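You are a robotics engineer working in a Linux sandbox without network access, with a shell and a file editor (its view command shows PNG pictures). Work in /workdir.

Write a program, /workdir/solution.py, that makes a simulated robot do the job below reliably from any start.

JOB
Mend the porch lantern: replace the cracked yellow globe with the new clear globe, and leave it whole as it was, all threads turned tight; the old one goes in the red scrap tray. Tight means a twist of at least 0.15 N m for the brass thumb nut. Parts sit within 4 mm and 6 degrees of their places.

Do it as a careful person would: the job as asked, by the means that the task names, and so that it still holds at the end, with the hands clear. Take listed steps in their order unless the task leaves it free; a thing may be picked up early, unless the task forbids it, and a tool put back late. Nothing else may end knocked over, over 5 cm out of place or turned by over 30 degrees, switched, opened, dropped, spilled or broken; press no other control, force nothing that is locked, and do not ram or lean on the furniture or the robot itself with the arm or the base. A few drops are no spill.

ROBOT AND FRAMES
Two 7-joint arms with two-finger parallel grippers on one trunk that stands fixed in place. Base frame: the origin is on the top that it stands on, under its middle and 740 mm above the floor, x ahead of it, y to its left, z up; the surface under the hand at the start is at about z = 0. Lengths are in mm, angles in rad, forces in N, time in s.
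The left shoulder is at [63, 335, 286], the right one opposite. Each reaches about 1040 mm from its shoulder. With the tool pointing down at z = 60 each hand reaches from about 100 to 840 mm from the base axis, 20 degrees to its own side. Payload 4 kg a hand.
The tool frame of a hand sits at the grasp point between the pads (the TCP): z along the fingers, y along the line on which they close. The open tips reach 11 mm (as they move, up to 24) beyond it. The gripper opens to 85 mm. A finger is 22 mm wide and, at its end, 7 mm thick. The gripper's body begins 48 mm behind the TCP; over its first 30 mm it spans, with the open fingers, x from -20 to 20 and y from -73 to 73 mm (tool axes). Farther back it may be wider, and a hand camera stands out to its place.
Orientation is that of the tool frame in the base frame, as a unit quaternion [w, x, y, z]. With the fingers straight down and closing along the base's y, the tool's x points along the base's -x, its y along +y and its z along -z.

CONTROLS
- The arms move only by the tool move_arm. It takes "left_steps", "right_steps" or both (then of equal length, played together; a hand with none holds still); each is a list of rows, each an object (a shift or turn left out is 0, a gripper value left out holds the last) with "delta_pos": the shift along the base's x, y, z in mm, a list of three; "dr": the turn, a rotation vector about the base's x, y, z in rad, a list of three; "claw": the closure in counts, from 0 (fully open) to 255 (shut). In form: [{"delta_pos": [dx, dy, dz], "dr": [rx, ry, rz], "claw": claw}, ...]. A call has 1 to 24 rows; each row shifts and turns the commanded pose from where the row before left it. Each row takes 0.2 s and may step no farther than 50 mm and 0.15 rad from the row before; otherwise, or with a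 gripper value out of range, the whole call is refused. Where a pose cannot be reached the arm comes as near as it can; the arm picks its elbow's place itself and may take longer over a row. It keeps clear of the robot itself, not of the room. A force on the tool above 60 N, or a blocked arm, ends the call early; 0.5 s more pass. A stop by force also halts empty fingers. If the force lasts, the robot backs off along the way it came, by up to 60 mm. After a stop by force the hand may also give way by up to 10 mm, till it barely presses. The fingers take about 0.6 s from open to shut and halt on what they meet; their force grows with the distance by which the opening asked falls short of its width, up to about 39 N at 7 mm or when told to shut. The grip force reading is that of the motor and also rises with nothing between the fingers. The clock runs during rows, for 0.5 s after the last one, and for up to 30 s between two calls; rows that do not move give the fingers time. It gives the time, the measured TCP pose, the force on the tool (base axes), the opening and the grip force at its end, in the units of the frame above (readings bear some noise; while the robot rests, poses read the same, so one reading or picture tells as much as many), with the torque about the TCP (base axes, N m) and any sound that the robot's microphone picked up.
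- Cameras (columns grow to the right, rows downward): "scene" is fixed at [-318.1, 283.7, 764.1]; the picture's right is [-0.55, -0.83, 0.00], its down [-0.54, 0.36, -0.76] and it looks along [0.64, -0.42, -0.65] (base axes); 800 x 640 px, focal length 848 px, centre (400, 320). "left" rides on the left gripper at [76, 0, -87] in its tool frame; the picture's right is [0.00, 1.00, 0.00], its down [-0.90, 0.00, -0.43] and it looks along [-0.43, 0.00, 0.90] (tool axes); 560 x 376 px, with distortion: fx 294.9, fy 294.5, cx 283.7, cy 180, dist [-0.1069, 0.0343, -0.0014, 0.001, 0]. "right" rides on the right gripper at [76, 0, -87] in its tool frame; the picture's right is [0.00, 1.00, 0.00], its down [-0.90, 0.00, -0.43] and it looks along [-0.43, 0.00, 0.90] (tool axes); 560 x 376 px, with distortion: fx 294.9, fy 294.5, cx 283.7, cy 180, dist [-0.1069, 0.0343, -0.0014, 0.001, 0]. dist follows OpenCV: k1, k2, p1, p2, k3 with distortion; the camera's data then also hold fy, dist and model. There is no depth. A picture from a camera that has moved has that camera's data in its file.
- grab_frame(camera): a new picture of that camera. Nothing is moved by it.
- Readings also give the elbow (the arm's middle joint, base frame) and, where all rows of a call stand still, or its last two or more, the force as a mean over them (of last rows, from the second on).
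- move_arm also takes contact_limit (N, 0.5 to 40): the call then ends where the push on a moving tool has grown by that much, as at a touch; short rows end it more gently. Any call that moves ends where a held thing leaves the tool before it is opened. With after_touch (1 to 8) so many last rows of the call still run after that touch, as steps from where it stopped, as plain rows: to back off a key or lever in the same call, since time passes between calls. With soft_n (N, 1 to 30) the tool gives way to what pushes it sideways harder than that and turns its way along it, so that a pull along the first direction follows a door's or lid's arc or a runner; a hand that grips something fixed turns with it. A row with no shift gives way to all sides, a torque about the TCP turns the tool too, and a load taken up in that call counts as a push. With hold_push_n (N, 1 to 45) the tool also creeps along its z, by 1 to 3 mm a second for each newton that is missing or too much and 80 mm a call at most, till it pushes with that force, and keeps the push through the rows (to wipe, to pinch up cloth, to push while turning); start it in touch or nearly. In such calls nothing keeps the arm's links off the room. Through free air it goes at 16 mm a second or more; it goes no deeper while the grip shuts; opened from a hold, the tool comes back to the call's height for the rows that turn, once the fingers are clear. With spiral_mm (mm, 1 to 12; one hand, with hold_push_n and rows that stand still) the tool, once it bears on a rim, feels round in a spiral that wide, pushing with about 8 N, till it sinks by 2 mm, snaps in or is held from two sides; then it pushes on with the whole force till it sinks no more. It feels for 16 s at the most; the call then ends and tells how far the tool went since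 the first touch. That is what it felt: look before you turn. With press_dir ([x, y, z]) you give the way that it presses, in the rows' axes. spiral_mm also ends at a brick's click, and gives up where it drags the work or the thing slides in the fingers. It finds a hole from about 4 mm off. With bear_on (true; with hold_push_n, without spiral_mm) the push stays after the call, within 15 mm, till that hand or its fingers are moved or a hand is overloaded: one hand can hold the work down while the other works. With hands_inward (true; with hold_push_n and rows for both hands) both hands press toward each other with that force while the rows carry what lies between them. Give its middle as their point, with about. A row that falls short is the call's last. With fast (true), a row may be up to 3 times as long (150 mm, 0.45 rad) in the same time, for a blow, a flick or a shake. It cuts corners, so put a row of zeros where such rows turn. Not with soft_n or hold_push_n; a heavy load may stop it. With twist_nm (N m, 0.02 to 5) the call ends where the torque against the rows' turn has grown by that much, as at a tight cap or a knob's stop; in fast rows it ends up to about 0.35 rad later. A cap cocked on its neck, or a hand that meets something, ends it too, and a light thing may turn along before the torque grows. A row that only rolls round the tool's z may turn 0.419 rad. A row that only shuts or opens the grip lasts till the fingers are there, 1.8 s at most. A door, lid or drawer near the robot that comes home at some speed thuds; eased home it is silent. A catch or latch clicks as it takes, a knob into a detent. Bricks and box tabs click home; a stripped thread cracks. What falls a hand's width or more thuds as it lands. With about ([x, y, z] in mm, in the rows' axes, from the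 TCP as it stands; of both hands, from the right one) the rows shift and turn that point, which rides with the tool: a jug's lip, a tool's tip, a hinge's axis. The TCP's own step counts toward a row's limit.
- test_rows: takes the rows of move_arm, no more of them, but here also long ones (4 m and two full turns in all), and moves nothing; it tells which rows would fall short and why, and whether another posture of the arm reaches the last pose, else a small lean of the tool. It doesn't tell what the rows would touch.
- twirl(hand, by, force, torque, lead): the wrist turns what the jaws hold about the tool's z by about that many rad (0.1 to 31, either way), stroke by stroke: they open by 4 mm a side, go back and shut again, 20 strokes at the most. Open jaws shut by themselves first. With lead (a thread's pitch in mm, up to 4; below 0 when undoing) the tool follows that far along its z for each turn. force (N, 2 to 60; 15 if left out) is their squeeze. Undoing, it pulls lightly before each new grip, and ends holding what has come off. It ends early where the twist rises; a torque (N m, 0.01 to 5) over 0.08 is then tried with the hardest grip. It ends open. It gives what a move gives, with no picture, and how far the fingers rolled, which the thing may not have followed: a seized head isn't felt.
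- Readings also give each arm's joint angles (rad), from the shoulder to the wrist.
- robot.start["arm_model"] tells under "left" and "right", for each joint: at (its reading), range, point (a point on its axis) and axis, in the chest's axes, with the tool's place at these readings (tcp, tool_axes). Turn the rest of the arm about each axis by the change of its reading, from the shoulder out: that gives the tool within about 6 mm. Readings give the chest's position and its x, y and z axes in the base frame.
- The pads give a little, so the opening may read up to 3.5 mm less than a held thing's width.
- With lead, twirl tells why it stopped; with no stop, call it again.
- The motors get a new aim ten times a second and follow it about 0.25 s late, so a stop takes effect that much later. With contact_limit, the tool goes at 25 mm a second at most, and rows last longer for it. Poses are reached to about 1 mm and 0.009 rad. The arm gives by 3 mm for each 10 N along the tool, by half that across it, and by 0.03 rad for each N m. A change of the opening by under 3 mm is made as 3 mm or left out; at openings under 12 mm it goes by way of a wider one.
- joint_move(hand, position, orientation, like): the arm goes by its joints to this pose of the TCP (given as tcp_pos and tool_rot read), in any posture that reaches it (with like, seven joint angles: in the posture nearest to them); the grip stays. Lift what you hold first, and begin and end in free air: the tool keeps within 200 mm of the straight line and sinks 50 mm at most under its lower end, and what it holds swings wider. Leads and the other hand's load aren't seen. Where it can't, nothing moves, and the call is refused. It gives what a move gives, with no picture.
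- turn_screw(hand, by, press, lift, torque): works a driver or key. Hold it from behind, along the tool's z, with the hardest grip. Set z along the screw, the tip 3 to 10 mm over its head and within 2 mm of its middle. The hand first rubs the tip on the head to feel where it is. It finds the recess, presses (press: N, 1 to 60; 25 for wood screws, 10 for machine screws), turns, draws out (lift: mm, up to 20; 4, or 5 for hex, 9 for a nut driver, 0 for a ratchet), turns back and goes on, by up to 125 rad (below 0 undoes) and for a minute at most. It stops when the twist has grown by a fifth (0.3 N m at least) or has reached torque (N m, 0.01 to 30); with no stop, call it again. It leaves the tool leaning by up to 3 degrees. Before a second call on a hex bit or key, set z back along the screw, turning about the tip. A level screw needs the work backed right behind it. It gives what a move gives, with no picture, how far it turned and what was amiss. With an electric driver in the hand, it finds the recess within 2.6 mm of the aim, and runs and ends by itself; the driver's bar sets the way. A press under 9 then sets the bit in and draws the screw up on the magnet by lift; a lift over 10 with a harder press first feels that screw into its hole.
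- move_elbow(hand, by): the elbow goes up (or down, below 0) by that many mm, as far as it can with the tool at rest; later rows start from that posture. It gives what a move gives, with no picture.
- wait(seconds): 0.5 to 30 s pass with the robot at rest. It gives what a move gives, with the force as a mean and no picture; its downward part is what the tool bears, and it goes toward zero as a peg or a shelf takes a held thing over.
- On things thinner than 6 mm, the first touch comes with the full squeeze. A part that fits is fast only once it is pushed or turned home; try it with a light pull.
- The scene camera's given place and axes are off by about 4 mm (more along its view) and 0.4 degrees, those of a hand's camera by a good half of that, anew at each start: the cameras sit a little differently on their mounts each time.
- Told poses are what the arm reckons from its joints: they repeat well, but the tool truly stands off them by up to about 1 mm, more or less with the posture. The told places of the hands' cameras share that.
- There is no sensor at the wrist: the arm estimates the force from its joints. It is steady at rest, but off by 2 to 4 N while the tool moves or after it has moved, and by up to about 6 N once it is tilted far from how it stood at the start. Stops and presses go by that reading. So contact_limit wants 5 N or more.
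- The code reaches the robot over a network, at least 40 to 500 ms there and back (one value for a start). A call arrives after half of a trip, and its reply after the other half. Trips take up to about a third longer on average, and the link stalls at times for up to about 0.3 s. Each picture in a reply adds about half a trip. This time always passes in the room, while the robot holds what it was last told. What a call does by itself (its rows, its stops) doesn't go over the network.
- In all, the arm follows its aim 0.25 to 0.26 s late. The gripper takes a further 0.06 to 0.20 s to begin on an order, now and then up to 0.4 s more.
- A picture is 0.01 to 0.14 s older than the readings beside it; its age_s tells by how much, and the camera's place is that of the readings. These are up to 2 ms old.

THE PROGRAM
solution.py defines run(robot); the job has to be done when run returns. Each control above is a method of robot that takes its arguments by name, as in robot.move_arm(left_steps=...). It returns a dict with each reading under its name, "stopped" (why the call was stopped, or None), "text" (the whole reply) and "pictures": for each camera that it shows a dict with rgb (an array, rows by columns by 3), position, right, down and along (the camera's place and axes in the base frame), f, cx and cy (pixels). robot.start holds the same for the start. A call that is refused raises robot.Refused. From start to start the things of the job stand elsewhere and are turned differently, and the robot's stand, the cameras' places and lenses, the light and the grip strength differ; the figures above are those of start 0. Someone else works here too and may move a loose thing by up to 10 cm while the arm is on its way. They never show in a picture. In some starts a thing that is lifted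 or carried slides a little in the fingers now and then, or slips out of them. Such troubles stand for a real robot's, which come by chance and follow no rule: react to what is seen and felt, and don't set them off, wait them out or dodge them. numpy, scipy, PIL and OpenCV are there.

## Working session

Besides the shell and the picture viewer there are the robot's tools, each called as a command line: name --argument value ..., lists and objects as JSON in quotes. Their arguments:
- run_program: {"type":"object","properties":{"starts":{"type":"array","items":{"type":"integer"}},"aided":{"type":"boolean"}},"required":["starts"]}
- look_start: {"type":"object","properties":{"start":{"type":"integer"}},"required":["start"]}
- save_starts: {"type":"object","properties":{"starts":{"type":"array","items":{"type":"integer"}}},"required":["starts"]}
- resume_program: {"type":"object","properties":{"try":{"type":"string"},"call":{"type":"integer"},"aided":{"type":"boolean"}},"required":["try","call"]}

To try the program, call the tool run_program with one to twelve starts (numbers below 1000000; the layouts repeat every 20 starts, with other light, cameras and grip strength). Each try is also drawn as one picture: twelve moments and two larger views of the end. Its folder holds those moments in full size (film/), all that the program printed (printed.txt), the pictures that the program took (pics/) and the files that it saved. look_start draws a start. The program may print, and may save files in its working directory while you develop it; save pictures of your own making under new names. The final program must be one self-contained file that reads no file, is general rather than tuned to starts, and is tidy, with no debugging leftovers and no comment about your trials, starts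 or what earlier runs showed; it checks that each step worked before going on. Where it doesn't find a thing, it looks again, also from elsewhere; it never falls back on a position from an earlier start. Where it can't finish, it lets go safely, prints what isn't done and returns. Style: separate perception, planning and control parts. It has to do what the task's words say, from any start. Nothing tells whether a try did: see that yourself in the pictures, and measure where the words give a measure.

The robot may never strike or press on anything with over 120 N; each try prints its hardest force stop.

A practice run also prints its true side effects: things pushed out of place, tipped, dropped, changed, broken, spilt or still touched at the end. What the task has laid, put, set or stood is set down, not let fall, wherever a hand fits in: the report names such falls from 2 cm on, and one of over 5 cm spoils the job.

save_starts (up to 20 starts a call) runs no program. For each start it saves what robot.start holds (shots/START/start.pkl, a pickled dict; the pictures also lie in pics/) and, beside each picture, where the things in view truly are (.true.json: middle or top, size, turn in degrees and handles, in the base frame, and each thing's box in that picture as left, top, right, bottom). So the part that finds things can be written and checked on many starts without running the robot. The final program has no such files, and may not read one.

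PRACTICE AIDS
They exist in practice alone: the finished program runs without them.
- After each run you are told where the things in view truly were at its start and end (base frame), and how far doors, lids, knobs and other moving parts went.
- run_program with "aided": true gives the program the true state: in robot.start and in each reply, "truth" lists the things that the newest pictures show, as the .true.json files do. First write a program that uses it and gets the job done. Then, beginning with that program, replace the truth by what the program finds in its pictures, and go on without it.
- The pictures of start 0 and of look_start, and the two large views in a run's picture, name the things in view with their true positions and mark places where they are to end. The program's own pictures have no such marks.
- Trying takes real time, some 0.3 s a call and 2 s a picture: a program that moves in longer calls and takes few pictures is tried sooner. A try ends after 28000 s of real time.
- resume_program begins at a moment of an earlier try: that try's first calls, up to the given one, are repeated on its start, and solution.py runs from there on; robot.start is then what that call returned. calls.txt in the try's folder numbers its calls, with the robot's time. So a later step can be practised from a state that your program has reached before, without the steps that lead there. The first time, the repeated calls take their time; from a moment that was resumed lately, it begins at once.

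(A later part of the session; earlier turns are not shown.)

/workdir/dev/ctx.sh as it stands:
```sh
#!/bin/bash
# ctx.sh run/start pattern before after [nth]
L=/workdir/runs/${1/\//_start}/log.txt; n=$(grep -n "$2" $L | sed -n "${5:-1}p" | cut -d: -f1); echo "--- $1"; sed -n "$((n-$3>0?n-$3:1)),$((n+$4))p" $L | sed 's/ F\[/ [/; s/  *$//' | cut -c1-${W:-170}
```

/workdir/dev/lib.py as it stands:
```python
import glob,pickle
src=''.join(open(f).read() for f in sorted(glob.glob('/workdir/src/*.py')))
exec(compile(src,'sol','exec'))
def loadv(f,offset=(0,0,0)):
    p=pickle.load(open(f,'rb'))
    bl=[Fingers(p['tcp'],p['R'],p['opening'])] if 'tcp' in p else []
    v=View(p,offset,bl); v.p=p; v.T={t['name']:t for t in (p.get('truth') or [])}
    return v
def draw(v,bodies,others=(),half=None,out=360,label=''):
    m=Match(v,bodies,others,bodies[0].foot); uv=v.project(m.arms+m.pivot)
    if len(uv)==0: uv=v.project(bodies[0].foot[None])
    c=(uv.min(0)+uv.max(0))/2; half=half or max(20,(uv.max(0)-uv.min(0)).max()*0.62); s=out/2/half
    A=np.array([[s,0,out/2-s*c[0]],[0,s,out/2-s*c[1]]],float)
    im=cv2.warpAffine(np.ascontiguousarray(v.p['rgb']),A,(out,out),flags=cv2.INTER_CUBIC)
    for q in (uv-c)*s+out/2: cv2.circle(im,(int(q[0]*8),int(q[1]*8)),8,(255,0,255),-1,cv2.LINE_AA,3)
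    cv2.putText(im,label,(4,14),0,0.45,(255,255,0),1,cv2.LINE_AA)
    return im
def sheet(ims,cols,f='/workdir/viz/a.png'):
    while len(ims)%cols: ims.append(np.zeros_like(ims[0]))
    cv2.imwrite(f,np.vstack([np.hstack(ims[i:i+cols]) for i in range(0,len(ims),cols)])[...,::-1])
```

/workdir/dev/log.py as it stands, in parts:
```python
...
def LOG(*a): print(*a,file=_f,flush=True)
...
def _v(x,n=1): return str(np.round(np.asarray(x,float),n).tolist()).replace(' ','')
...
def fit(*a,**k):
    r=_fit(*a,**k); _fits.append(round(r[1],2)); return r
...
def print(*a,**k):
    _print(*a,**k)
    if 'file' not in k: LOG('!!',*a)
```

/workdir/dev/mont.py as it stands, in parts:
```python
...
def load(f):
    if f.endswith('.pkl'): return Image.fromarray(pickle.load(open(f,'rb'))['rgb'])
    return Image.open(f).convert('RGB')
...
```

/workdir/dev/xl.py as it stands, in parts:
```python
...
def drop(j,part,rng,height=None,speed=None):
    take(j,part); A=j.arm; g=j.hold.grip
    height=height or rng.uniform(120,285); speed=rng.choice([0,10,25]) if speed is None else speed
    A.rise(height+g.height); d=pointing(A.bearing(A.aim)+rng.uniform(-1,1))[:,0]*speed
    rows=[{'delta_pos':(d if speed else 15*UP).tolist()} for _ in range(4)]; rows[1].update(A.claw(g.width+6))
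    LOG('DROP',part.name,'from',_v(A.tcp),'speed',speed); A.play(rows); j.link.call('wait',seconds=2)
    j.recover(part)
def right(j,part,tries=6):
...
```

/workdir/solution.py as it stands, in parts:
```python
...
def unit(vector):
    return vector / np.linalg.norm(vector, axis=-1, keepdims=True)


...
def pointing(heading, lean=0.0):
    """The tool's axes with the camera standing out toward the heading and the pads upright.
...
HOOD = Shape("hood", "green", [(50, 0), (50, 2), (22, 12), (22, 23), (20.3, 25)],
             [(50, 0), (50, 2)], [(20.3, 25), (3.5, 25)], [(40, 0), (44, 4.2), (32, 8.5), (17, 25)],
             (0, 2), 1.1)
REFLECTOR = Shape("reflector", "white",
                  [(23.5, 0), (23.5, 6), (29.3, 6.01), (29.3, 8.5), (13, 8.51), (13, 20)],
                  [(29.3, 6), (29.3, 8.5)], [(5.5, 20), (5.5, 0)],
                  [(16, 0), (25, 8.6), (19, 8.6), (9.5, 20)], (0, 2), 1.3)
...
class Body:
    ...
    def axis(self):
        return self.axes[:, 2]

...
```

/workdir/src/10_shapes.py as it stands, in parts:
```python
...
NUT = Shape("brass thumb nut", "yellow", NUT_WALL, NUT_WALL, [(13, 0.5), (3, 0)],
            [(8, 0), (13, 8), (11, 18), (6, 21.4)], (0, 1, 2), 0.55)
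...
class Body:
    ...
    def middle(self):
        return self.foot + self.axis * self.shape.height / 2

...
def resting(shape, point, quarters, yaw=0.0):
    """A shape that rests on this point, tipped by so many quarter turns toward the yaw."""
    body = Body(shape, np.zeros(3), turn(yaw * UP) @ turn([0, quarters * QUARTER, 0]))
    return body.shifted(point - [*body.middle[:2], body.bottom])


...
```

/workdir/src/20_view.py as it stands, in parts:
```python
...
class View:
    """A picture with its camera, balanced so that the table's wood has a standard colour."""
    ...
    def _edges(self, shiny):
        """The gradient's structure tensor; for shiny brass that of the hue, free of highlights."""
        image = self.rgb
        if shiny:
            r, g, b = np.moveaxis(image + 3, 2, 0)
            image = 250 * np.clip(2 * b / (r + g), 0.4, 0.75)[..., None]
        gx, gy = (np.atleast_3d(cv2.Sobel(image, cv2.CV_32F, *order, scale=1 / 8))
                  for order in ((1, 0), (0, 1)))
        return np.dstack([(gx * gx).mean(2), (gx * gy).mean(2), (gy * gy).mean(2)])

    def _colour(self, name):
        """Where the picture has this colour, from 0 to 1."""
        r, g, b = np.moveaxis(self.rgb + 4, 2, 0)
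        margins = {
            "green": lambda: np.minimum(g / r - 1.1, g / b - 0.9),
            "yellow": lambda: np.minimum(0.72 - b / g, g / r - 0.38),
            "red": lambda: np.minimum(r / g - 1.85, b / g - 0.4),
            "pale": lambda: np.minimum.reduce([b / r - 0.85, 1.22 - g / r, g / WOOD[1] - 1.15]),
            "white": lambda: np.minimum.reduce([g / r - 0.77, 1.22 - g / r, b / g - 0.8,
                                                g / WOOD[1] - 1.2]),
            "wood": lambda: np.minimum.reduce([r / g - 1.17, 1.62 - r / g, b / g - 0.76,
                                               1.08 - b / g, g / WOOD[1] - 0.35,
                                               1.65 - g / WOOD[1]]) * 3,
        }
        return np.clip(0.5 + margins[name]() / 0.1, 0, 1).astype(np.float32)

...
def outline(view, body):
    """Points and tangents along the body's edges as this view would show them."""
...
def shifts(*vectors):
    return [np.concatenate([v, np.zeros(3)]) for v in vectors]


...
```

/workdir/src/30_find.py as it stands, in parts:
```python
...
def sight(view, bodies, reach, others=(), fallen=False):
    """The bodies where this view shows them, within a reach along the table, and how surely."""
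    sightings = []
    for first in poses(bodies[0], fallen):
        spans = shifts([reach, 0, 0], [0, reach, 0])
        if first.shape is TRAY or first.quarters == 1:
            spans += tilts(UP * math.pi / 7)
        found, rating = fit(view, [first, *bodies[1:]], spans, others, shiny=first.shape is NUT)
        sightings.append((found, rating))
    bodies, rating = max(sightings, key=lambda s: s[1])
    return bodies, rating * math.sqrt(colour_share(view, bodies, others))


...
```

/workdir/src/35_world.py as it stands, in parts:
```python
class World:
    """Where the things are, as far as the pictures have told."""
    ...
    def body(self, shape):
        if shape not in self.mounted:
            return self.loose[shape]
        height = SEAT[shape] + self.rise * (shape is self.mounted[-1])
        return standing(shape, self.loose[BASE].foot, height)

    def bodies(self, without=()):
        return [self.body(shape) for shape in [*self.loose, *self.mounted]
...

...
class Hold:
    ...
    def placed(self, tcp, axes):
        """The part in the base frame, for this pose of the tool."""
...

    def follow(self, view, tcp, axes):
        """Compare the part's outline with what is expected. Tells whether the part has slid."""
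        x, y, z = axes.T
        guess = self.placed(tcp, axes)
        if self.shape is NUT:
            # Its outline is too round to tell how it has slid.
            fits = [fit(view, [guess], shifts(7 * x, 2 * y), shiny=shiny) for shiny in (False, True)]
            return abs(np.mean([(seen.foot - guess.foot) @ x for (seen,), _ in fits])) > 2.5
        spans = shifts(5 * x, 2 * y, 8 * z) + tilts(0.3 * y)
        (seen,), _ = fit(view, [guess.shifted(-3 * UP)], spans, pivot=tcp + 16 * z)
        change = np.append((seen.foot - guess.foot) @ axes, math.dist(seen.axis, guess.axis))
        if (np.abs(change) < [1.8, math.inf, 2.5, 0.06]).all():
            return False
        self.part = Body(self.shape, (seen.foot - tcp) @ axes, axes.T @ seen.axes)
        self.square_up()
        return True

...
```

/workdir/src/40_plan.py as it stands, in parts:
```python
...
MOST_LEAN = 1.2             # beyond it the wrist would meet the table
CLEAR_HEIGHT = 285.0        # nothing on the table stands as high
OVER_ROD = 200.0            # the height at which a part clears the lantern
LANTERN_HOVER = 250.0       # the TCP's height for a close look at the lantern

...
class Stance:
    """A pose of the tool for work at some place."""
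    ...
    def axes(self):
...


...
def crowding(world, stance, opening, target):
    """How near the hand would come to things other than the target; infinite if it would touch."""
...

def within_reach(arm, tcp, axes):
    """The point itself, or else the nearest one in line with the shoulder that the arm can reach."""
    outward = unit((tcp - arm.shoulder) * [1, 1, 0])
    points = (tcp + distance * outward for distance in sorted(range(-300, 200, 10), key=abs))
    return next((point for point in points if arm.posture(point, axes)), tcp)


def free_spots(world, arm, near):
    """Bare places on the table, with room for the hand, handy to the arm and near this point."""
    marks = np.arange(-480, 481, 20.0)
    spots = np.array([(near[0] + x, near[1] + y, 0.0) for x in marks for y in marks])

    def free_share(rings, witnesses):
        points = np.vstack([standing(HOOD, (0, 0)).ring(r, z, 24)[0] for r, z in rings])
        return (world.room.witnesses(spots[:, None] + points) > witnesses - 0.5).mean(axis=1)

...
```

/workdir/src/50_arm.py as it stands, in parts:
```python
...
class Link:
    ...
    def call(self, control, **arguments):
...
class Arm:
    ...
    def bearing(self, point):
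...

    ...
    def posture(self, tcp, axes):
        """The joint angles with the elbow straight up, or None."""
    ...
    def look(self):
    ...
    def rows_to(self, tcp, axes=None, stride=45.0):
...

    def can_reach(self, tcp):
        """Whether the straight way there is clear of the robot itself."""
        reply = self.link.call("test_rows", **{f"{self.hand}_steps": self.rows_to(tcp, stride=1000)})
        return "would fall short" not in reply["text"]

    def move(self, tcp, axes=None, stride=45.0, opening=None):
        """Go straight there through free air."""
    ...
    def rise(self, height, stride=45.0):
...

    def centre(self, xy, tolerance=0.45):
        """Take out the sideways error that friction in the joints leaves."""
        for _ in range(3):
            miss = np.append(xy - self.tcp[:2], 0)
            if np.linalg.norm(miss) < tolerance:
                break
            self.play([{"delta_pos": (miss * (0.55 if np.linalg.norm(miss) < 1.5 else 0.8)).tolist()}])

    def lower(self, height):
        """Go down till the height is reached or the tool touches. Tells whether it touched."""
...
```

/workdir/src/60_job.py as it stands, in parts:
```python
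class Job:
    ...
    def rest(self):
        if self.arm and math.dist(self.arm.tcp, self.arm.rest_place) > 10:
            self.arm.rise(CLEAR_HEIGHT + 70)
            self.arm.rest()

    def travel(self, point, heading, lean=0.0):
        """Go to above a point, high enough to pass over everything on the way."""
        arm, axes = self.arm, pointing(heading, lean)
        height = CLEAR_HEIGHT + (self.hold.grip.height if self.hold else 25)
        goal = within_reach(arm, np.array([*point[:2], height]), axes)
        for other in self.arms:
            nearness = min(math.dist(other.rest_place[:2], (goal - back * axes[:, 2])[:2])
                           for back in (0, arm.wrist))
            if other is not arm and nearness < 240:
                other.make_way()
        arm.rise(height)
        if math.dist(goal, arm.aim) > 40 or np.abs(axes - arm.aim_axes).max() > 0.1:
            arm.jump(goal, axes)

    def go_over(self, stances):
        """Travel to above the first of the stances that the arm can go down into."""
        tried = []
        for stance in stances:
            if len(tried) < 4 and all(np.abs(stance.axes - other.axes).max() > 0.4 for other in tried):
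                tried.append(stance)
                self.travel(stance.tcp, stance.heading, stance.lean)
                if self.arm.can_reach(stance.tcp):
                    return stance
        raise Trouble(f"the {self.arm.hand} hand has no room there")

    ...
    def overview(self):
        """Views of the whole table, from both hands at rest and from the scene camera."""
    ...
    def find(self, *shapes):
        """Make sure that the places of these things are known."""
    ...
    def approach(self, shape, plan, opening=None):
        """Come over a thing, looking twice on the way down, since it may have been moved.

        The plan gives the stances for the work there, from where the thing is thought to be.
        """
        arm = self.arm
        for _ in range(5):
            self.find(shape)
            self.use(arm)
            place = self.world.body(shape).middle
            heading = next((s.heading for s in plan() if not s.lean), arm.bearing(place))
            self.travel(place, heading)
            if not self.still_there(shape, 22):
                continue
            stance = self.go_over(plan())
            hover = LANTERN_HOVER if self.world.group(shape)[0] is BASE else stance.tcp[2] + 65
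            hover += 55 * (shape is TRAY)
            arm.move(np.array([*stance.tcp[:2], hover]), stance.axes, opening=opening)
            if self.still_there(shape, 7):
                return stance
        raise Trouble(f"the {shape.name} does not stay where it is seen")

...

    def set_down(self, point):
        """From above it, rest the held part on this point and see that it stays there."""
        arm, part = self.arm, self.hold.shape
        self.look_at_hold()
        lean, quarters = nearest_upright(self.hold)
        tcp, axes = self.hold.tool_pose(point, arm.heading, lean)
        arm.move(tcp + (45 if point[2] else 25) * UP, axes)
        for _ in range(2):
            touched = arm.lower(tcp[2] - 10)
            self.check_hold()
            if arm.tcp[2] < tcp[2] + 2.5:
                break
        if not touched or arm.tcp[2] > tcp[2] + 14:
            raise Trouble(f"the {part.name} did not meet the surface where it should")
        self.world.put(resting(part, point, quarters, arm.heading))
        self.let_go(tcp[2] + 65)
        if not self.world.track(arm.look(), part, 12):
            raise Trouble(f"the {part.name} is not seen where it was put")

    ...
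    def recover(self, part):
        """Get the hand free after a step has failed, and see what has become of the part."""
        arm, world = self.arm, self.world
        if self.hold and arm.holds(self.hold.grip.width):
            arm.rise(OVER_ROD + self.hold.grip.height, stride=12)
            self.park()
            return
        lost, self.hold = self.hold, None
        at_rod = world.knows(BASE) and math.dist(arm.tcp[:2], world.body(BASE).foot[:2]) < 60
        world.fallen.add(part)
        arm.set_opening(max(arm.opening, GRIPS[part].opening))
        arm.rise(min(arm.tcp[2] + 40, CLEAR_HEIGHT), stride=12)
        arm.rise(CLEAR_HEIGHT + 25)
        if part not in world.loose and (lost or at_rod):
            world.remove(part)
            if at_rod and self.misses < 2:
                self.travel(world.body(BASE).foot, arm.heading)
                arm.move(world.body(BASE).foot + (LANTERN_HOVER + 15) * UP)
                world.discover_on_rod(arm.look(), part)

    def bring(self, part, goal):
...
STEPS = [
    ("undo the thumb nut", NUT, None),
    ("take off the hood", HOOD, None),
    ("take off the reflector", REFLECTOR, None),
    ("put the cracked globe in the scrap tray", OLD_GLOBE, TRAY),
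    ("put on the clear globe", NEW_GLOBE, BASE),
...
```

```bash
cd /workdir && for s in 7 9 16; do W=190 dev/ctx.sh 010/$s "Traceback" 14 0; done; W=190 dev/ctx.sh 010/3 "Traceback" 24 0;  W=190 dev/ctx.sh 010/1 "harness trouble" 24 2
```

```text
--- 010/7
#21 65s lm [215.2,-245.4,107.6] h-1.81 [0,-1,-0] T0.14 o76.4/0 q-0.0,0.5 e562
#22 67s lm [215.2,-245.5,69.3] h-1.81 [0,0,-0] T0.38 o76.4/0 q-0.0,0.5 e546 co=6.0
#23 68s lm [215.2,-245.6,69.5] h-1.81 [-0,1,-0] T0.36 o54.0/19 q-0.0,0.5 e546
  HOLD [-0.6,0.0,69.5] lean 0.00
#24 69s lm [215.1,-244.7,99.2] h-1.81 [-0,0,-1] T0.06 o54.0/19 q-0.0,0.5 e560
#25 70s lm [215.4,-245.2,277.9] h-1.81 [0,-0,-2] T0.09 o54.0/18 q-0.0,0.5 e598
DROP clear globe from [215.4,-245.2,277.9] speed 25
#26 72s lm [179.3,-318.8,278.5] h-1.81 [1,0,-0] T0.19 o62.4/0 q-0.0,0.4 e512  left hand out of reach, approached as far as the arm can: row 4 (row 4: the arm is stretched; short by 6.0 mm an
#27 74s rw [570.0,-439.7,785.7] h-0.23 t56 [-2,3,1] T-0.11 o85.3/0 q0.0,-0.0 e701 se=2 stops so far: 1
#28 75s lm [179.7,-318.8,278.9] h-1.80 [1,1,-0] T0.19 o75.6/0 q-0.0,0.4 e512  stops so far: 1
#29 76s lm [179.7,-318.8,284.6] h-1.81 [1,0,-1] T0.08 o75.6/0 q-0.0,0.4 e509  stops so far: 1
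#30 80s lm [179.6,-317.1,309.4] h-1.80 [0,1,-1] T0.08 o75.6/0 q1.5,0.4 e477  stops so far: 1
#31 81s lm [179.3,-317.2,309.8] h-1.80 [0,1,-1] T0.06 o75.6/0 q1.5,0.4 e478  left hand out of reach, approached as far as the arm can: row 1 (row 1: joint 4, 6 at its end (1 is at the should
#32 82s lm [179.5,-315.9,315.0] h-1.81 [0,1,-1] T0.03 o75.6/0 q1.5,0.4 e480  left hand out of reach, approached as far as the arm can: row 1 (row 1: joint 4, 6 at its end (1 is at the should
Traceback (most recent call last):
--- 010/9
#27 79s lm [64.1,-131.5,106.5] h2.97 [0,0,-0] T0.04 o76.4/0 q-0.1,1.7 e634
#28 81s lm [64.0,-131.6,70.0] h2.97 [-0,-1,2] T0.17 o76.4/0 q-0.1,1.7 e617 co=6.0
#29 83s lm [64.0,-131.7,70.1] h2.97 [-0,-1,2] T0.14 o55.0/17 q-0.1,1.7 e617
  HOLD [0.4,-0.0,70.1] lean 0.00
#30 84s lm [63.7,-131.1,100.4] h2.97 [1,0,-2] T-0.06 o55.0/17 q-0.1,1.7 e630
#31 86s lm [63.7,-131.8,261.3] h2.97 [0,-0,-0] T-0.01 o55.0/17 q-0.1,1.7 e672
DROP clear globe from [63.7,-131.8,261.3] speed 25
#32 87s lm [30.0,-217.3,260.0] h2.97 [1,1,-0] T0.05 o62.4/0 q-0.1,1.7 e631  left hand out of reach, approached as far as the arm can: row 4 (row 4: the arm would meet the other arm; short by
#33 90s rw [279.9,-470.3,476.0] h-1.25 [-1,-0,0] T-0.05 o85.0/0 q0.1,-0.7 e704 se=2
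#34 91s lm [29.4,-216.3,259.9] h2.97 [-1,2,-1] T-0.03 o75.7/0 q-0.1,1.7 e632  the right upper arm leant on something, up to 4 N
#35 92s lm [31.2,-217.6,285.4] h2.97 [0,-0,-1] T0.01 o76.4/0 q-0.1,1.7 e634
#36 93s lm [31.2,-217.1,310.4] h2.97 [0,-1,-1] T-0.06 o76.4/0 q-0.1,1.7 e635
#37 94s lm [31.2,-217.1,345.3] h2.97 [-0,-0,-0] T0.04 o76.4/0 q-0.0,1.7 e636  left hand out of reach, approached as far as the arm can: row 1 (row 1: the arm would meet the other arm; short 
#38 95s lm [31.1,-216.8,345.2] h2.97 [0,-1,-1] T0.05 o76.4/0 q-0.0,1.7 e636  left hand out of reach, approached as far as the arm can: row 1 (row 1: the arm would meet the other arm; short b
Traceback (most recent call last):
--- 010/16
#43 Pl
  see clear globe [183.1,-266.7,0.0] 0.81
#44 150s lm [183.2,-266.5,105.9] h0.63 [-0,-2,-1] T-0.04 o76.4/0 q0.0,-2.0 e553
#45 152s lm [183.3,-266.9,69.5] h0.63 [-0,-1,-0] T0.09 o76.4/0 q0.0,-2.0 e537 co=6.0
#46 153s lm [183.2,-267.1,70.6] h0.63 [-0,-1,2] T0.03 o55.6/18 q0.0,-2.0 e537
  HOLD [0.2,-0.0,70.6] lean -0.00
#47 155s lm [182.4,-266.6,100.0] h0.63 [-0,-1,-1] T-0.05 o55.6/17 q0.0,-2.0 e550
#48 157s lm [182.4,-266.8,311.4] h0.63 [0,1,0] T0.07 o55.6/18 q0.0,-2.0 e584
DROP clear globe from [182.4,-266.8,311.4] speed 25
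#49 159s lm [245.1,-297.5,311.8] h0.63 [0,0,-1] T0.09 o62.0/0 q0.0,-1.9 e483  left hand out of reach, approached as far as the arm can: row 3 (row 3: joint 4, 6 at its end (1 is at the shoul
#50 162s rw [570.3,-439.9,785.1] h-0.24 t56 [-2,2,-1] T-0.40 o85.2/0 q0.0,0.0 e701 se=2
#51 163s lm [245.0,-297.6,311.8] h0.63 [0,0,-1] T0.07 o76.0/0 q0.0,-1.9 e483
#52 164s lm [245.0,-297.6,311.8] h0.63 [0,0,-1] T0.08 o76.0/0 q0.0,-1.9 e483  left hand out of reach, approached as far as the arm can: row 1 (row 1: joint 4, 6 at its end (1 is at the shoul
#53 164s lm [245.0,-297.6,311.8] h0.63 [0,0,-1] T0.07 o76.0/0 q0.0,-1.9 e483  left hand out of reach, approached as far as the arm can: row 1 (row 1: joint 4, 6 at its end (1 is at the shoul
Traceback (most recent call last):
--- 010/3
#31 Ps new[185,-4,46]/16/151
#32 Pl
#33 Pr
  search clear globe [('[189.0,22.0]', 0, 0.81), ('[61.0,319.0]', 1, 0.58), ('[-177.0,-335.0]', 1, 0.58)]
#34 123s rj [189.5,21.8,309.8] h1.22 [0,-1,1] T-0.06 o76.0/0 q0.0,-0.0 e700
#35 Pr
  see clear globe [193.7,29.2,0.0] 0.80
#36 128s rj [184.7,33.5,309.6] h2.72 t28 [-2,0,0] T0.07 o76.0/0 q-0.1,1.0 e686
  STANCE [184.9,33.2,57.8] h2.71 l-0.50 c2.1
#38 130s rm [184.7,33.5,122.3] h2.71 t28 [-1,-0,0] T-0.05 o76.0/0 q-0.0,0.7 e639
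#39 Pr
  see clear globe [193.4,28.7,0.0] 0.76
#40 133s rm [185.1,32.0,106.9] h2.71 t27 [-1,-1,1] T-0.06 o76.0/0 q-0.0,0.7 e632
#41 135s rm [184.9,32.5,58.3] h2.71 t27 [-2,1,1] T-0.05 o76.0/0 q0.0,0.6 e605 co=6.0
#42 137s rm [184.9,32.7,58.5] h2.71 t27 [-3,1,1] T-0.04 o54.1/17 q0.0,0.6 e605
  HOLD [19.8,0.0,55.8] lean -0.50
#43 138s rm [184.6,32.5,85.3] h2.71 t27 [-1,0,-1] T-0.07 o54.1/17 q0.0,0.7 e621
#44 140s rm [184.8,32.4,341.0] h2.71 t27 [-2,1,-0] T-0.08 o54.1/18 q-0.1,1.1 e689
#45 146s rj [281.3,146.6,339.9] h2.67 t50 [1,-1,1] T0.03 o54.1/17 q-0.1,2.1 e592
  STANCE [280.9,147.0,37.3] h2.68 l1.07 c0.4
#47 Pr new[262,156,330]/63/90
  FOLLOW True [24.7,-0.0,53.2] tilt -40 [0.43, 0.68]
#48 148s rm [281.2,146.7,71.2] h2.68 t50 [3,-0,3] T0.32 o54.1/17 q-0.0,2.5 e460
#49 150s rm [281.0,146.7,36.6] h2.67 t50 [3,-2,3] T0.20 o54.1/17 q-0.1,2.5 e434 co=6.0
Traceback (most recent call last):
--- 010/1
#48 161s lm [287.4,-208.9,59.6] h2.86 [-1,2,0] T-0.09 o55.8/17 q-0.0,2.2 e549
#49 164s lm [287.5,-209.1,33.8] h2.86 [1,2,1] T0.08 o55.8/16 q-0.0,2.2 e537 co=6.0 r4 TOUCH
#50 165s lm [287.6,-209.1,33.8] h2.86 [1,2,1] T0.08 o75.7/0 q-0.0,2.2 e537
#51 166s lm [287.1,-208.5,46.4] h2.86 [0,1,-2] T-0.16 o75.7/0 q-0.0,2.2 e544
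#52 168s lm [287.1,-208.8,98.3] h2.86 [-0,1,1] T0.04 o75.7/0 q-0.1,2.2 e565
#53 Pl new[289,-211,28]/74/90
  see clear globe [289.3,-211.1,28.0] 0.84 Q1 y-0.28
  RIGHT clear globe Q 1
#54 172s lm [287.4,-207.8,310.6] h2.86 [0,2,0] T-0.06 o75.7/0 q-0.1,2.2 e609
#55 183s lj [289.6,-210.7,310.4] h-0.28 [-0,1,1] T-0.19 o75.7/0 q0.0,-0.9 e606
#56 Pl
  see clear globe [290.4,-211.2,28.0] 0.84 Q1 y2.86
#57 187s lj [264.6,-132.1,309.4] h-0.29 t27 [3,1,0] T-0.11 o75.7/0 q-0.0,-0.7 e584
  STANCE [301.0,-214.3,36.8] h6.00 l-0.50 c0.6
#59 189s lm [301.2,-214.2,102.2] h-0.29 t28 [1,2,-1] T-0.03 o75.7/0 q-0.0,-0.7 e437
#60 Pl
  see clear globe [289.6,-210.9,28.0] 0.85 Q1 y2.86
#61 192s lm [300.5,-214.2,88.5] h-0.29 t27 [2,2,1] T-0.03 o75.7/0 q-0.0,-0.7 e435
#62 195s lm [300.1,-214.1,36.2] h-0.28 t27 [1,1,0] T0.01 o75.7/0 q-0.0,-0.7 e411 co=6.0
#63 197s lm [300.2,-214.2,36.5] h-0.28 t27 [1,1,1] T-0.01 o55.8/17 q-0.0,-0.7 e411
  HOLD [-38.6,0.0,30.7] lean 1.07
#64 199s lm [300.1,-213.7,63.9] h-0.28 t27 [3,1,-2] T-0.26 o55.8/17 q-0.0,-0.7 e425
#65 202s lm [299.6,-213.0,226.1] h-0.28 t27 [1,2,-3] T-0.15 o55.8/17 q-0.5,-0.9 e448  left hand out of reach, approached as far as the arm can: row 4 (row 4: joint 6 at its end (1 is at the 
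#66 203s lm [301.0,-212.3,247.2] h-0.28 t26 [2,-0,-2] T-0.25 o55.8/17 q-0.7,-0.9 e458  left hand out of reach, approached as far as the arm can: row 1 (row 1: joint 6 at its end (1 is at the
!! harness trouble the left hand did not get to [ 300. -214.  319.]
#67 205s lm [301.2,-209.7,272.2] h-0.28 t26 [2,1,-1] T-0.16 o55.8/17 q-0.7,-1.0 e475  left hand out of reach, approached as far as the arm can: row 1 (row 1: joint 6 at its end (1 is at the 
#68 206s lm [300.7,-209.3,277.1] h-0.28 t26 [1,2,-1] T-0.26 o55.8/17 q-0.5,-0.9 e484  left hand out of reach, approached as far as the arm can: row 1 (row 1: joint 6 at its end (1 is at the 
```

```bash
cd /workdir && W=200 dev/ctx.sh 010/3 "Traceback" 0 40 | grep -v "^  File\|^    " ; cat > dev/t15.py <<'E'
__name__='x'
exec(open('/workdir/dev/t9.py').read())
import sys
D=[]
for f in sorted(glob.glob('/workdir/runs/009_start*/p*.pkl')):
    p=pickle.load(open(f,'rb')); T={t['name']:t for t in p['truth'] or []}; t=T.get('brass thumb nut')
    if 'tcp' not in p or p['opening']<40 or p['tcp'][2]<60: continue
    if 'start54' in f and int(f[-7:-4])>50: t={'centre':[150,-95,12],'q':2}
    if not t or t['centre'][2]>13 or math.dist(p['tcp'][:2],t['centre'][:2])>30: continue
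    D.append((f,t))
D=[d for d in D if 'q' not in d[1]]+[d for d in D if 'q' in d[1]][:8]
print(len(D))
for boff in (0,4,8):
    def _edges(self,shiny):
        image=self.rgb
        if shiny:
            r,g,b=np.moveaxis(image+3,2,0); image=250*np.clip(2*(b+boff)/(r+g),0.4,0.75)[...,None]
        gx,gy=(np.atleast_3d(cv2.Sobel(image,cv2.CV_32F,*o,scale=1/8)) for o in((1,0),(0,1)))
        return np.dstack([(gx*gx).mean(2),(gx*gy).mean(2),(gy*gy).mean(2)])
    View._edges=_edges; R=[]
    for f,t in D:
        p=pickle.load(open(f,'rb')); v=loadv(f,p['offset']); c=np.array([*t['centre'][:2],0.]); row=[t.get('q',0),p['tcp'][2]>200]
        for q,sh in ((0,True),(0,False),(2,False)):
            (s,),r=fit(v,[resting(NUT,c+[3,-2,0],q)],shifts([12,0,0],[0,12,0]),(),shiny=sh); row+=[r,math.dist(s.middle[:2],c[:2])]
        R.append(row)
    R=np.array(R); np.set_printoptions(precision=2,suppress=True,linewidth=200)
    for q in (0,2):
        for far in (0,1):
            a=R[(R[:,0]==q)&(R[:,1]==far)][:,2:]
            if len(a): print(boff,'Q',q,'far',far,len(a),'mean',a.mean(0),'min',a.min(0)[::2],'max',a.max(0))
E
python3 dev/t15.py
```

```text
--- 010/3
Traceback (most recent call last):
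<run_path>.Trouble: the clear globe did not meet the surface where it should

#50 153s rm [281.6,146.0,217.0] h2.68 t50 [3,-0,1] T0.14 o51.5/0 q-0.1,2.3 e548  heard: thud; r16 the held thing left the tool
!! While standing down, the right hand was stopped (stopped in row 16 (right hand): the held thing left the tool; the commanded pose is now the measured one).
#51 155s rm [281.8,146.1,355.2] h2.67 t50 [2,-1,0] T0.16 o51.5/0 q-0.1,2.0 e596
#52 163s rj [280.1,-469.6,475.7] h-1.25 [0,-1,0] T-0.04 o51.5/0 q0.0,-0.7 e703
38
0 Q 0 far 0 18 mean [0.74 1.02 0.56 2.78 0.55 4.39] min [0.65 0.53 0.53] max [ 0.85  1.54  0.59  8.33  0.59 10.22]
0 Q 0 far 1 12 mean [0.68 2.49 0.67 3.79 0.67 4.  ] min [0.55 0.64 0.64] max [0.84 7.18 0.68 7.71 0.7  8.27]
0 Q 2 far 0 2 mean [0.41 5.5  0.59 3.27 0.69 0.98] min [0.41 0.59 0.68] max [0.41 5.56 0.59 3.3  0.7  1.04]
0 Q 2 far 1 6 mean [0.46 4.49 0.78 2.36 0.76 0.86] min [0.45 0.76 0.73] max [0.47 5.12 0.81 2.66 0.78 1.29]
4 Q 0 far 0 18 mean [0.79 1.07 0.56 2.78 0.55 4.39] min [0.72 0.53 0.53] max [ 0.85  1.67  0.59  8.33  0.59 10.22]
4 Q 0 far 1 12 mean [0.73 1.37 0.67 3.79 0.67 4.  ] min [0.61 0.64 0.64] max [0.85 2.31 0.68 7.71 0.7  8.27]
4 Q 2 far 0 2 mean [0.43 4.87 0.59 3.27 0.69 0.98] min [0.43 0.59 0.68] max [0.43 4.93 0.59 3.3  0.7  1.04]
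4 Q 2 far 1 6 mean [0.49 3.96 0.78 2.36 0.76 0.86] min [0.48 0.76 0.73] max [0.49 4.5  0.81 2.66 0.78 1.29]
8 Q 0 far 0 18 mean [0.79 1.19 0.56 2.78 0.55 4.39] min [0.75 0.53 0.53] max [ 0.83  1.92  0.59  8.33  0.59 10.22]
8 Q 0 far 1 12 mean [0.77 1.15 0.67 3.79 0.67 4.  ] min [0.68 0.64 0.64] max [0.85 1.88 0.68 7.71 0.7  8.27]
8 Q 2 far 0 2 mean [0.51 3.55 0.59 3.27 0.69 0.98] min [0.51 0.59 0.68] max [0.52 3.56 0.59 3.3  0.7  1.04]
8 Q 2 far 1 6 mean [0.52 3.12 0.78 2.36 0.76 0.86] min [0.51 0.76 0.73] max [0.54 3.49 0.81 2.66 0.78 1.29]
```

```bash
cd /workdir && python3 - <<'E'
def sub(f,a,b,n=1):
    s=open(f).read(); assert s.count(a)>=1,(f,a); open(f,'w').write(s.replace(a,b) if n==0 else s.replace(a,b,n))
sub('src/20_view.py',"image = 250 * np.clip(2 * b / (r + g), 0.4, 0.75)[..., None]","image = 250 * np.clip(2 * (b + 8) / (r + g), 0.4, 0.75)[..., None]")
sub('src/20_view.py','np.minimum(0.72 - b / g, g / r - 0.38)','np.minimum(0.74 - (b + 6) / g, g / r - 0.38)')
sub('src/30_find.py',"""        found, rating = fit(view, [first, *bodies[1:]], spans, others, shiny=first.shape is NUT)
        sightings.append((found, rating))
""","""        shiny = first.shape is NUT and first.quarters < 2
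        sightings.append(fit(view, [first, *bodies[1:]], spans, others, shiny=shiny))
""")
sub('src/40_plan.py',"""CLEAR_HEIGHT = 285.0        # nothing on the table stands as high
""","""CLEAR_HEIGHT = 285.0        # nothing on the table stands as high
TRAVEL_HEIGHT = 355.0       # the TCP's height at which whatever is held passes over that
""")
s=open('src/40_plan.py').read(); a=s.index('def within_reach'); b=s.index('def free_spots')
s=s[:a]+'''def overhead(arm, point, heading, lean):
    """The pose for travel over a point; leaning less, or drawn aside, where the arm needs that."""
    tcp = np.array([*point[:2], TRAVEL_HEIGHT])
    outward = pointing(arm.bearing(point))[:, 0]
    choices = [(tcp + distance * outward, pointing(heading, share * lean))
               for distance in sorted(range(-300, 200, 10), key=abs) for share in (1, 0.7, 0.4, 0)]
    return next((pose for pose in choices if arm.posture(*pose)), choices[0])


'''+s[b:]
open('src/40_plan.py','w').write(s)
sub('src/50_arm.py','''    def can_reach(self, tcp):
        """Whether the straight way there is clear of the robot itself."""
        reply = self.link.call("test_rows", **{f"{self.hand}_steps": self.rows_to(tcp, stride=1000)})
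''','''    def can_reach(self, tcp, axes):
        """Whether the straight way there is clear of the robot itself."""
        reply = self.link.call("test_rows", **{f"{self.hand}_steps": self.rows_to(tcp, axes, 100)})
''')
sub('src/50_arm.py','''    def centre(self''','''    def climb(self):
        """Go up to the height for travel; where the way up is barred, toward the table's middle."""
        if self.tcp[2] > TRAVEL_HEIGHT - 10:
            return
        inward = unit(np.array([330, self.shoulder[1] / 2, self.aim[2]]) - self.aim)
        choices = [overhead(self, self.aim + step * inward, self.heading, self.lean) for step in (0, 50, 120)]
        self.move(*next((pose for pose in choices if self.can_reach(*pose)), choices[0]))

    def centre(self''')
sub('src/60_job.py',"            self.arm.rise(CLEAR_HEIGHT + 70)\n","            self.arm.climb()\n")
s=open('src/60_job.py').read(); a=s.index('        arm, axes = self.arm, pointing(heading, lean)\n'); b=s.index('        for other in self.arms:\n            nearness')
s=s[:a]+"        arm = self.arm\n        goal, axes = overhead(arm, point, heading, lean)\n"+s[b:]
open('src/60_job.py','w').write(s)
sub('src/60_job.py',"        arm.rise(height)\n        if math.dist(goal","        arm.climb()\n        if math.dist(goal")
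sub('src/60_job.py',"self.arm.can_reach(stance.tcp):","self.arm.can_reach(stance.tcp, stance.axes):")
sub('src/60_job.py',"        arm.rise(CLEAR_HEIGHT + 25)\n","        arm.climb()\n")
sub('src/60_job.py',"""        for _ in range(2):
            touched = arm.lower(tcp[2] - 10)
""","""        for _ in range(2):
            touched = arm.lower(tcp[2] - 14)
""")
sub('src/35_world.py',"""        x, y, z = axes.T
        guess = self.placed(tcp, axes)
""","""        if abs(self.lean) > 0.45:
            # Held so far aslant, it does not show enough of its outline.
            return False
        x, y, z = axes.T
        guess = self.placed(tcp, axes)
""")
sub('dev/xl.py',"d=pointing(A.bearing(A.aim)+rng.uniform(-1,1))[:,0]*speed","d=unit(np.array([300,A.shoulder[1]*0.3,A.aim[2]])+rng.normal(size=3)*[40,40,0]-A.aim)*speed")
E
cat > dev/x2.py <<'E'
FORCE={}
_poses=poses
def poses(body,fallen):
    r=_poses(body,fallen)
    if fallen and body.shape in FORCE:
        q,yaw=FORCE[body.shape]; r=[resting(body.shape,np.array([*body.middle[:2],body.bottom]),q,yaw)]
    return r
def show(j,part):
    A=j.arm; j.find(part); c=j.world.body(part).middle; LOG('SHOW',part.name,_v(c),FORCE.get(part))
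    for roll in (-2.2,-0.7,0.8,2.3):
        try:
            h=A.bearing(c)+roll; j.travel(c,h); A.look()
            s=Stance(np.array([*c[:2],100.]),h)
            if crowding(j.world,s,70,part)<6 and A.can_reach(s.tcp,s.axes): A.move(s.tcp,s.axes,opening=60); A.look()
        except Trouble as t: print('show',t)
_put=World.put
def put(self,body):
    if body.shape in FORCE and sys._getframe(1).f_code.co_name=='set_down': FORCE[body.shape]=(body.quarters,math.atan2(body.axis[1],body.axis[0]))
    _put(self,body)
World.put=put
import sys
def attempt(f,j,part,*a,**k):
    try: f(j,part,*a,**k)
    except Trouble as t:
        print('harness',f.__name__,part.name,t)
        try: j.recover(part)
        except Trouble as t: print('also',t)
@guarded
def run(j,rng):
    for _,p,g in STEPS[:3]: j.bring(p,g)
    kind=int(abs(j.link.robot.start['right_tcp_pos'][1])*10)%2; LOG('KIND',kind)
    if kind:
        FORCE[NUT]=(0,0); attempt(tip,j,NUT); attempt(show,j,NUT)
        LOG('RIGHTED nut',right(j,NUT,3)); FORCE.clear(); attempt(show,j,NUT)
        attempt(tip,j,REFLECTOR,-0.7,1.2); attempt(show,j,REFLECTOR); LOG('RIGHTED reflector',right(j,REFLECTOR,3))
    for part in ([] if kind else [REFLECTOR,HOOD,REFLECTOR,HOOD])+[NUT,NUT]:
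        attempt(drop,j,part,rng)
        if part is NUT: attempt(show,j,part)
        LOG('RIGHTED',part.name,right(j,part,3))
    j.overview()
E
cat src/*.py dev/log.py dev/xl.py dev/x2.py > solution.py; python3 dev/chk.py | grep -v "unused local"
```

```text
long 528 109 for bodies, surety in search(views, guess, TABLE_R
long 530 110 doubted = any(b.shape is group[0] and math.dist(b.
long 680 106 unseen = (world.room.witnesses(points) < 0.5) & (p
long 866 106 (self.bearing(end), math.dist(end[:2], self.should
long 953 110 choices = [overhead(self, self.aim + step * inward
long 1005 112 roll, lean = np.array([[self.roll, goal_roll], [se
long 1338 106 rows = [arm.claw(grip.width + 10), *arm.rows_to(tc
long 1408 107 foot = self.world.body(TRAY).foot if goal is TRAY 
1514 lines
```

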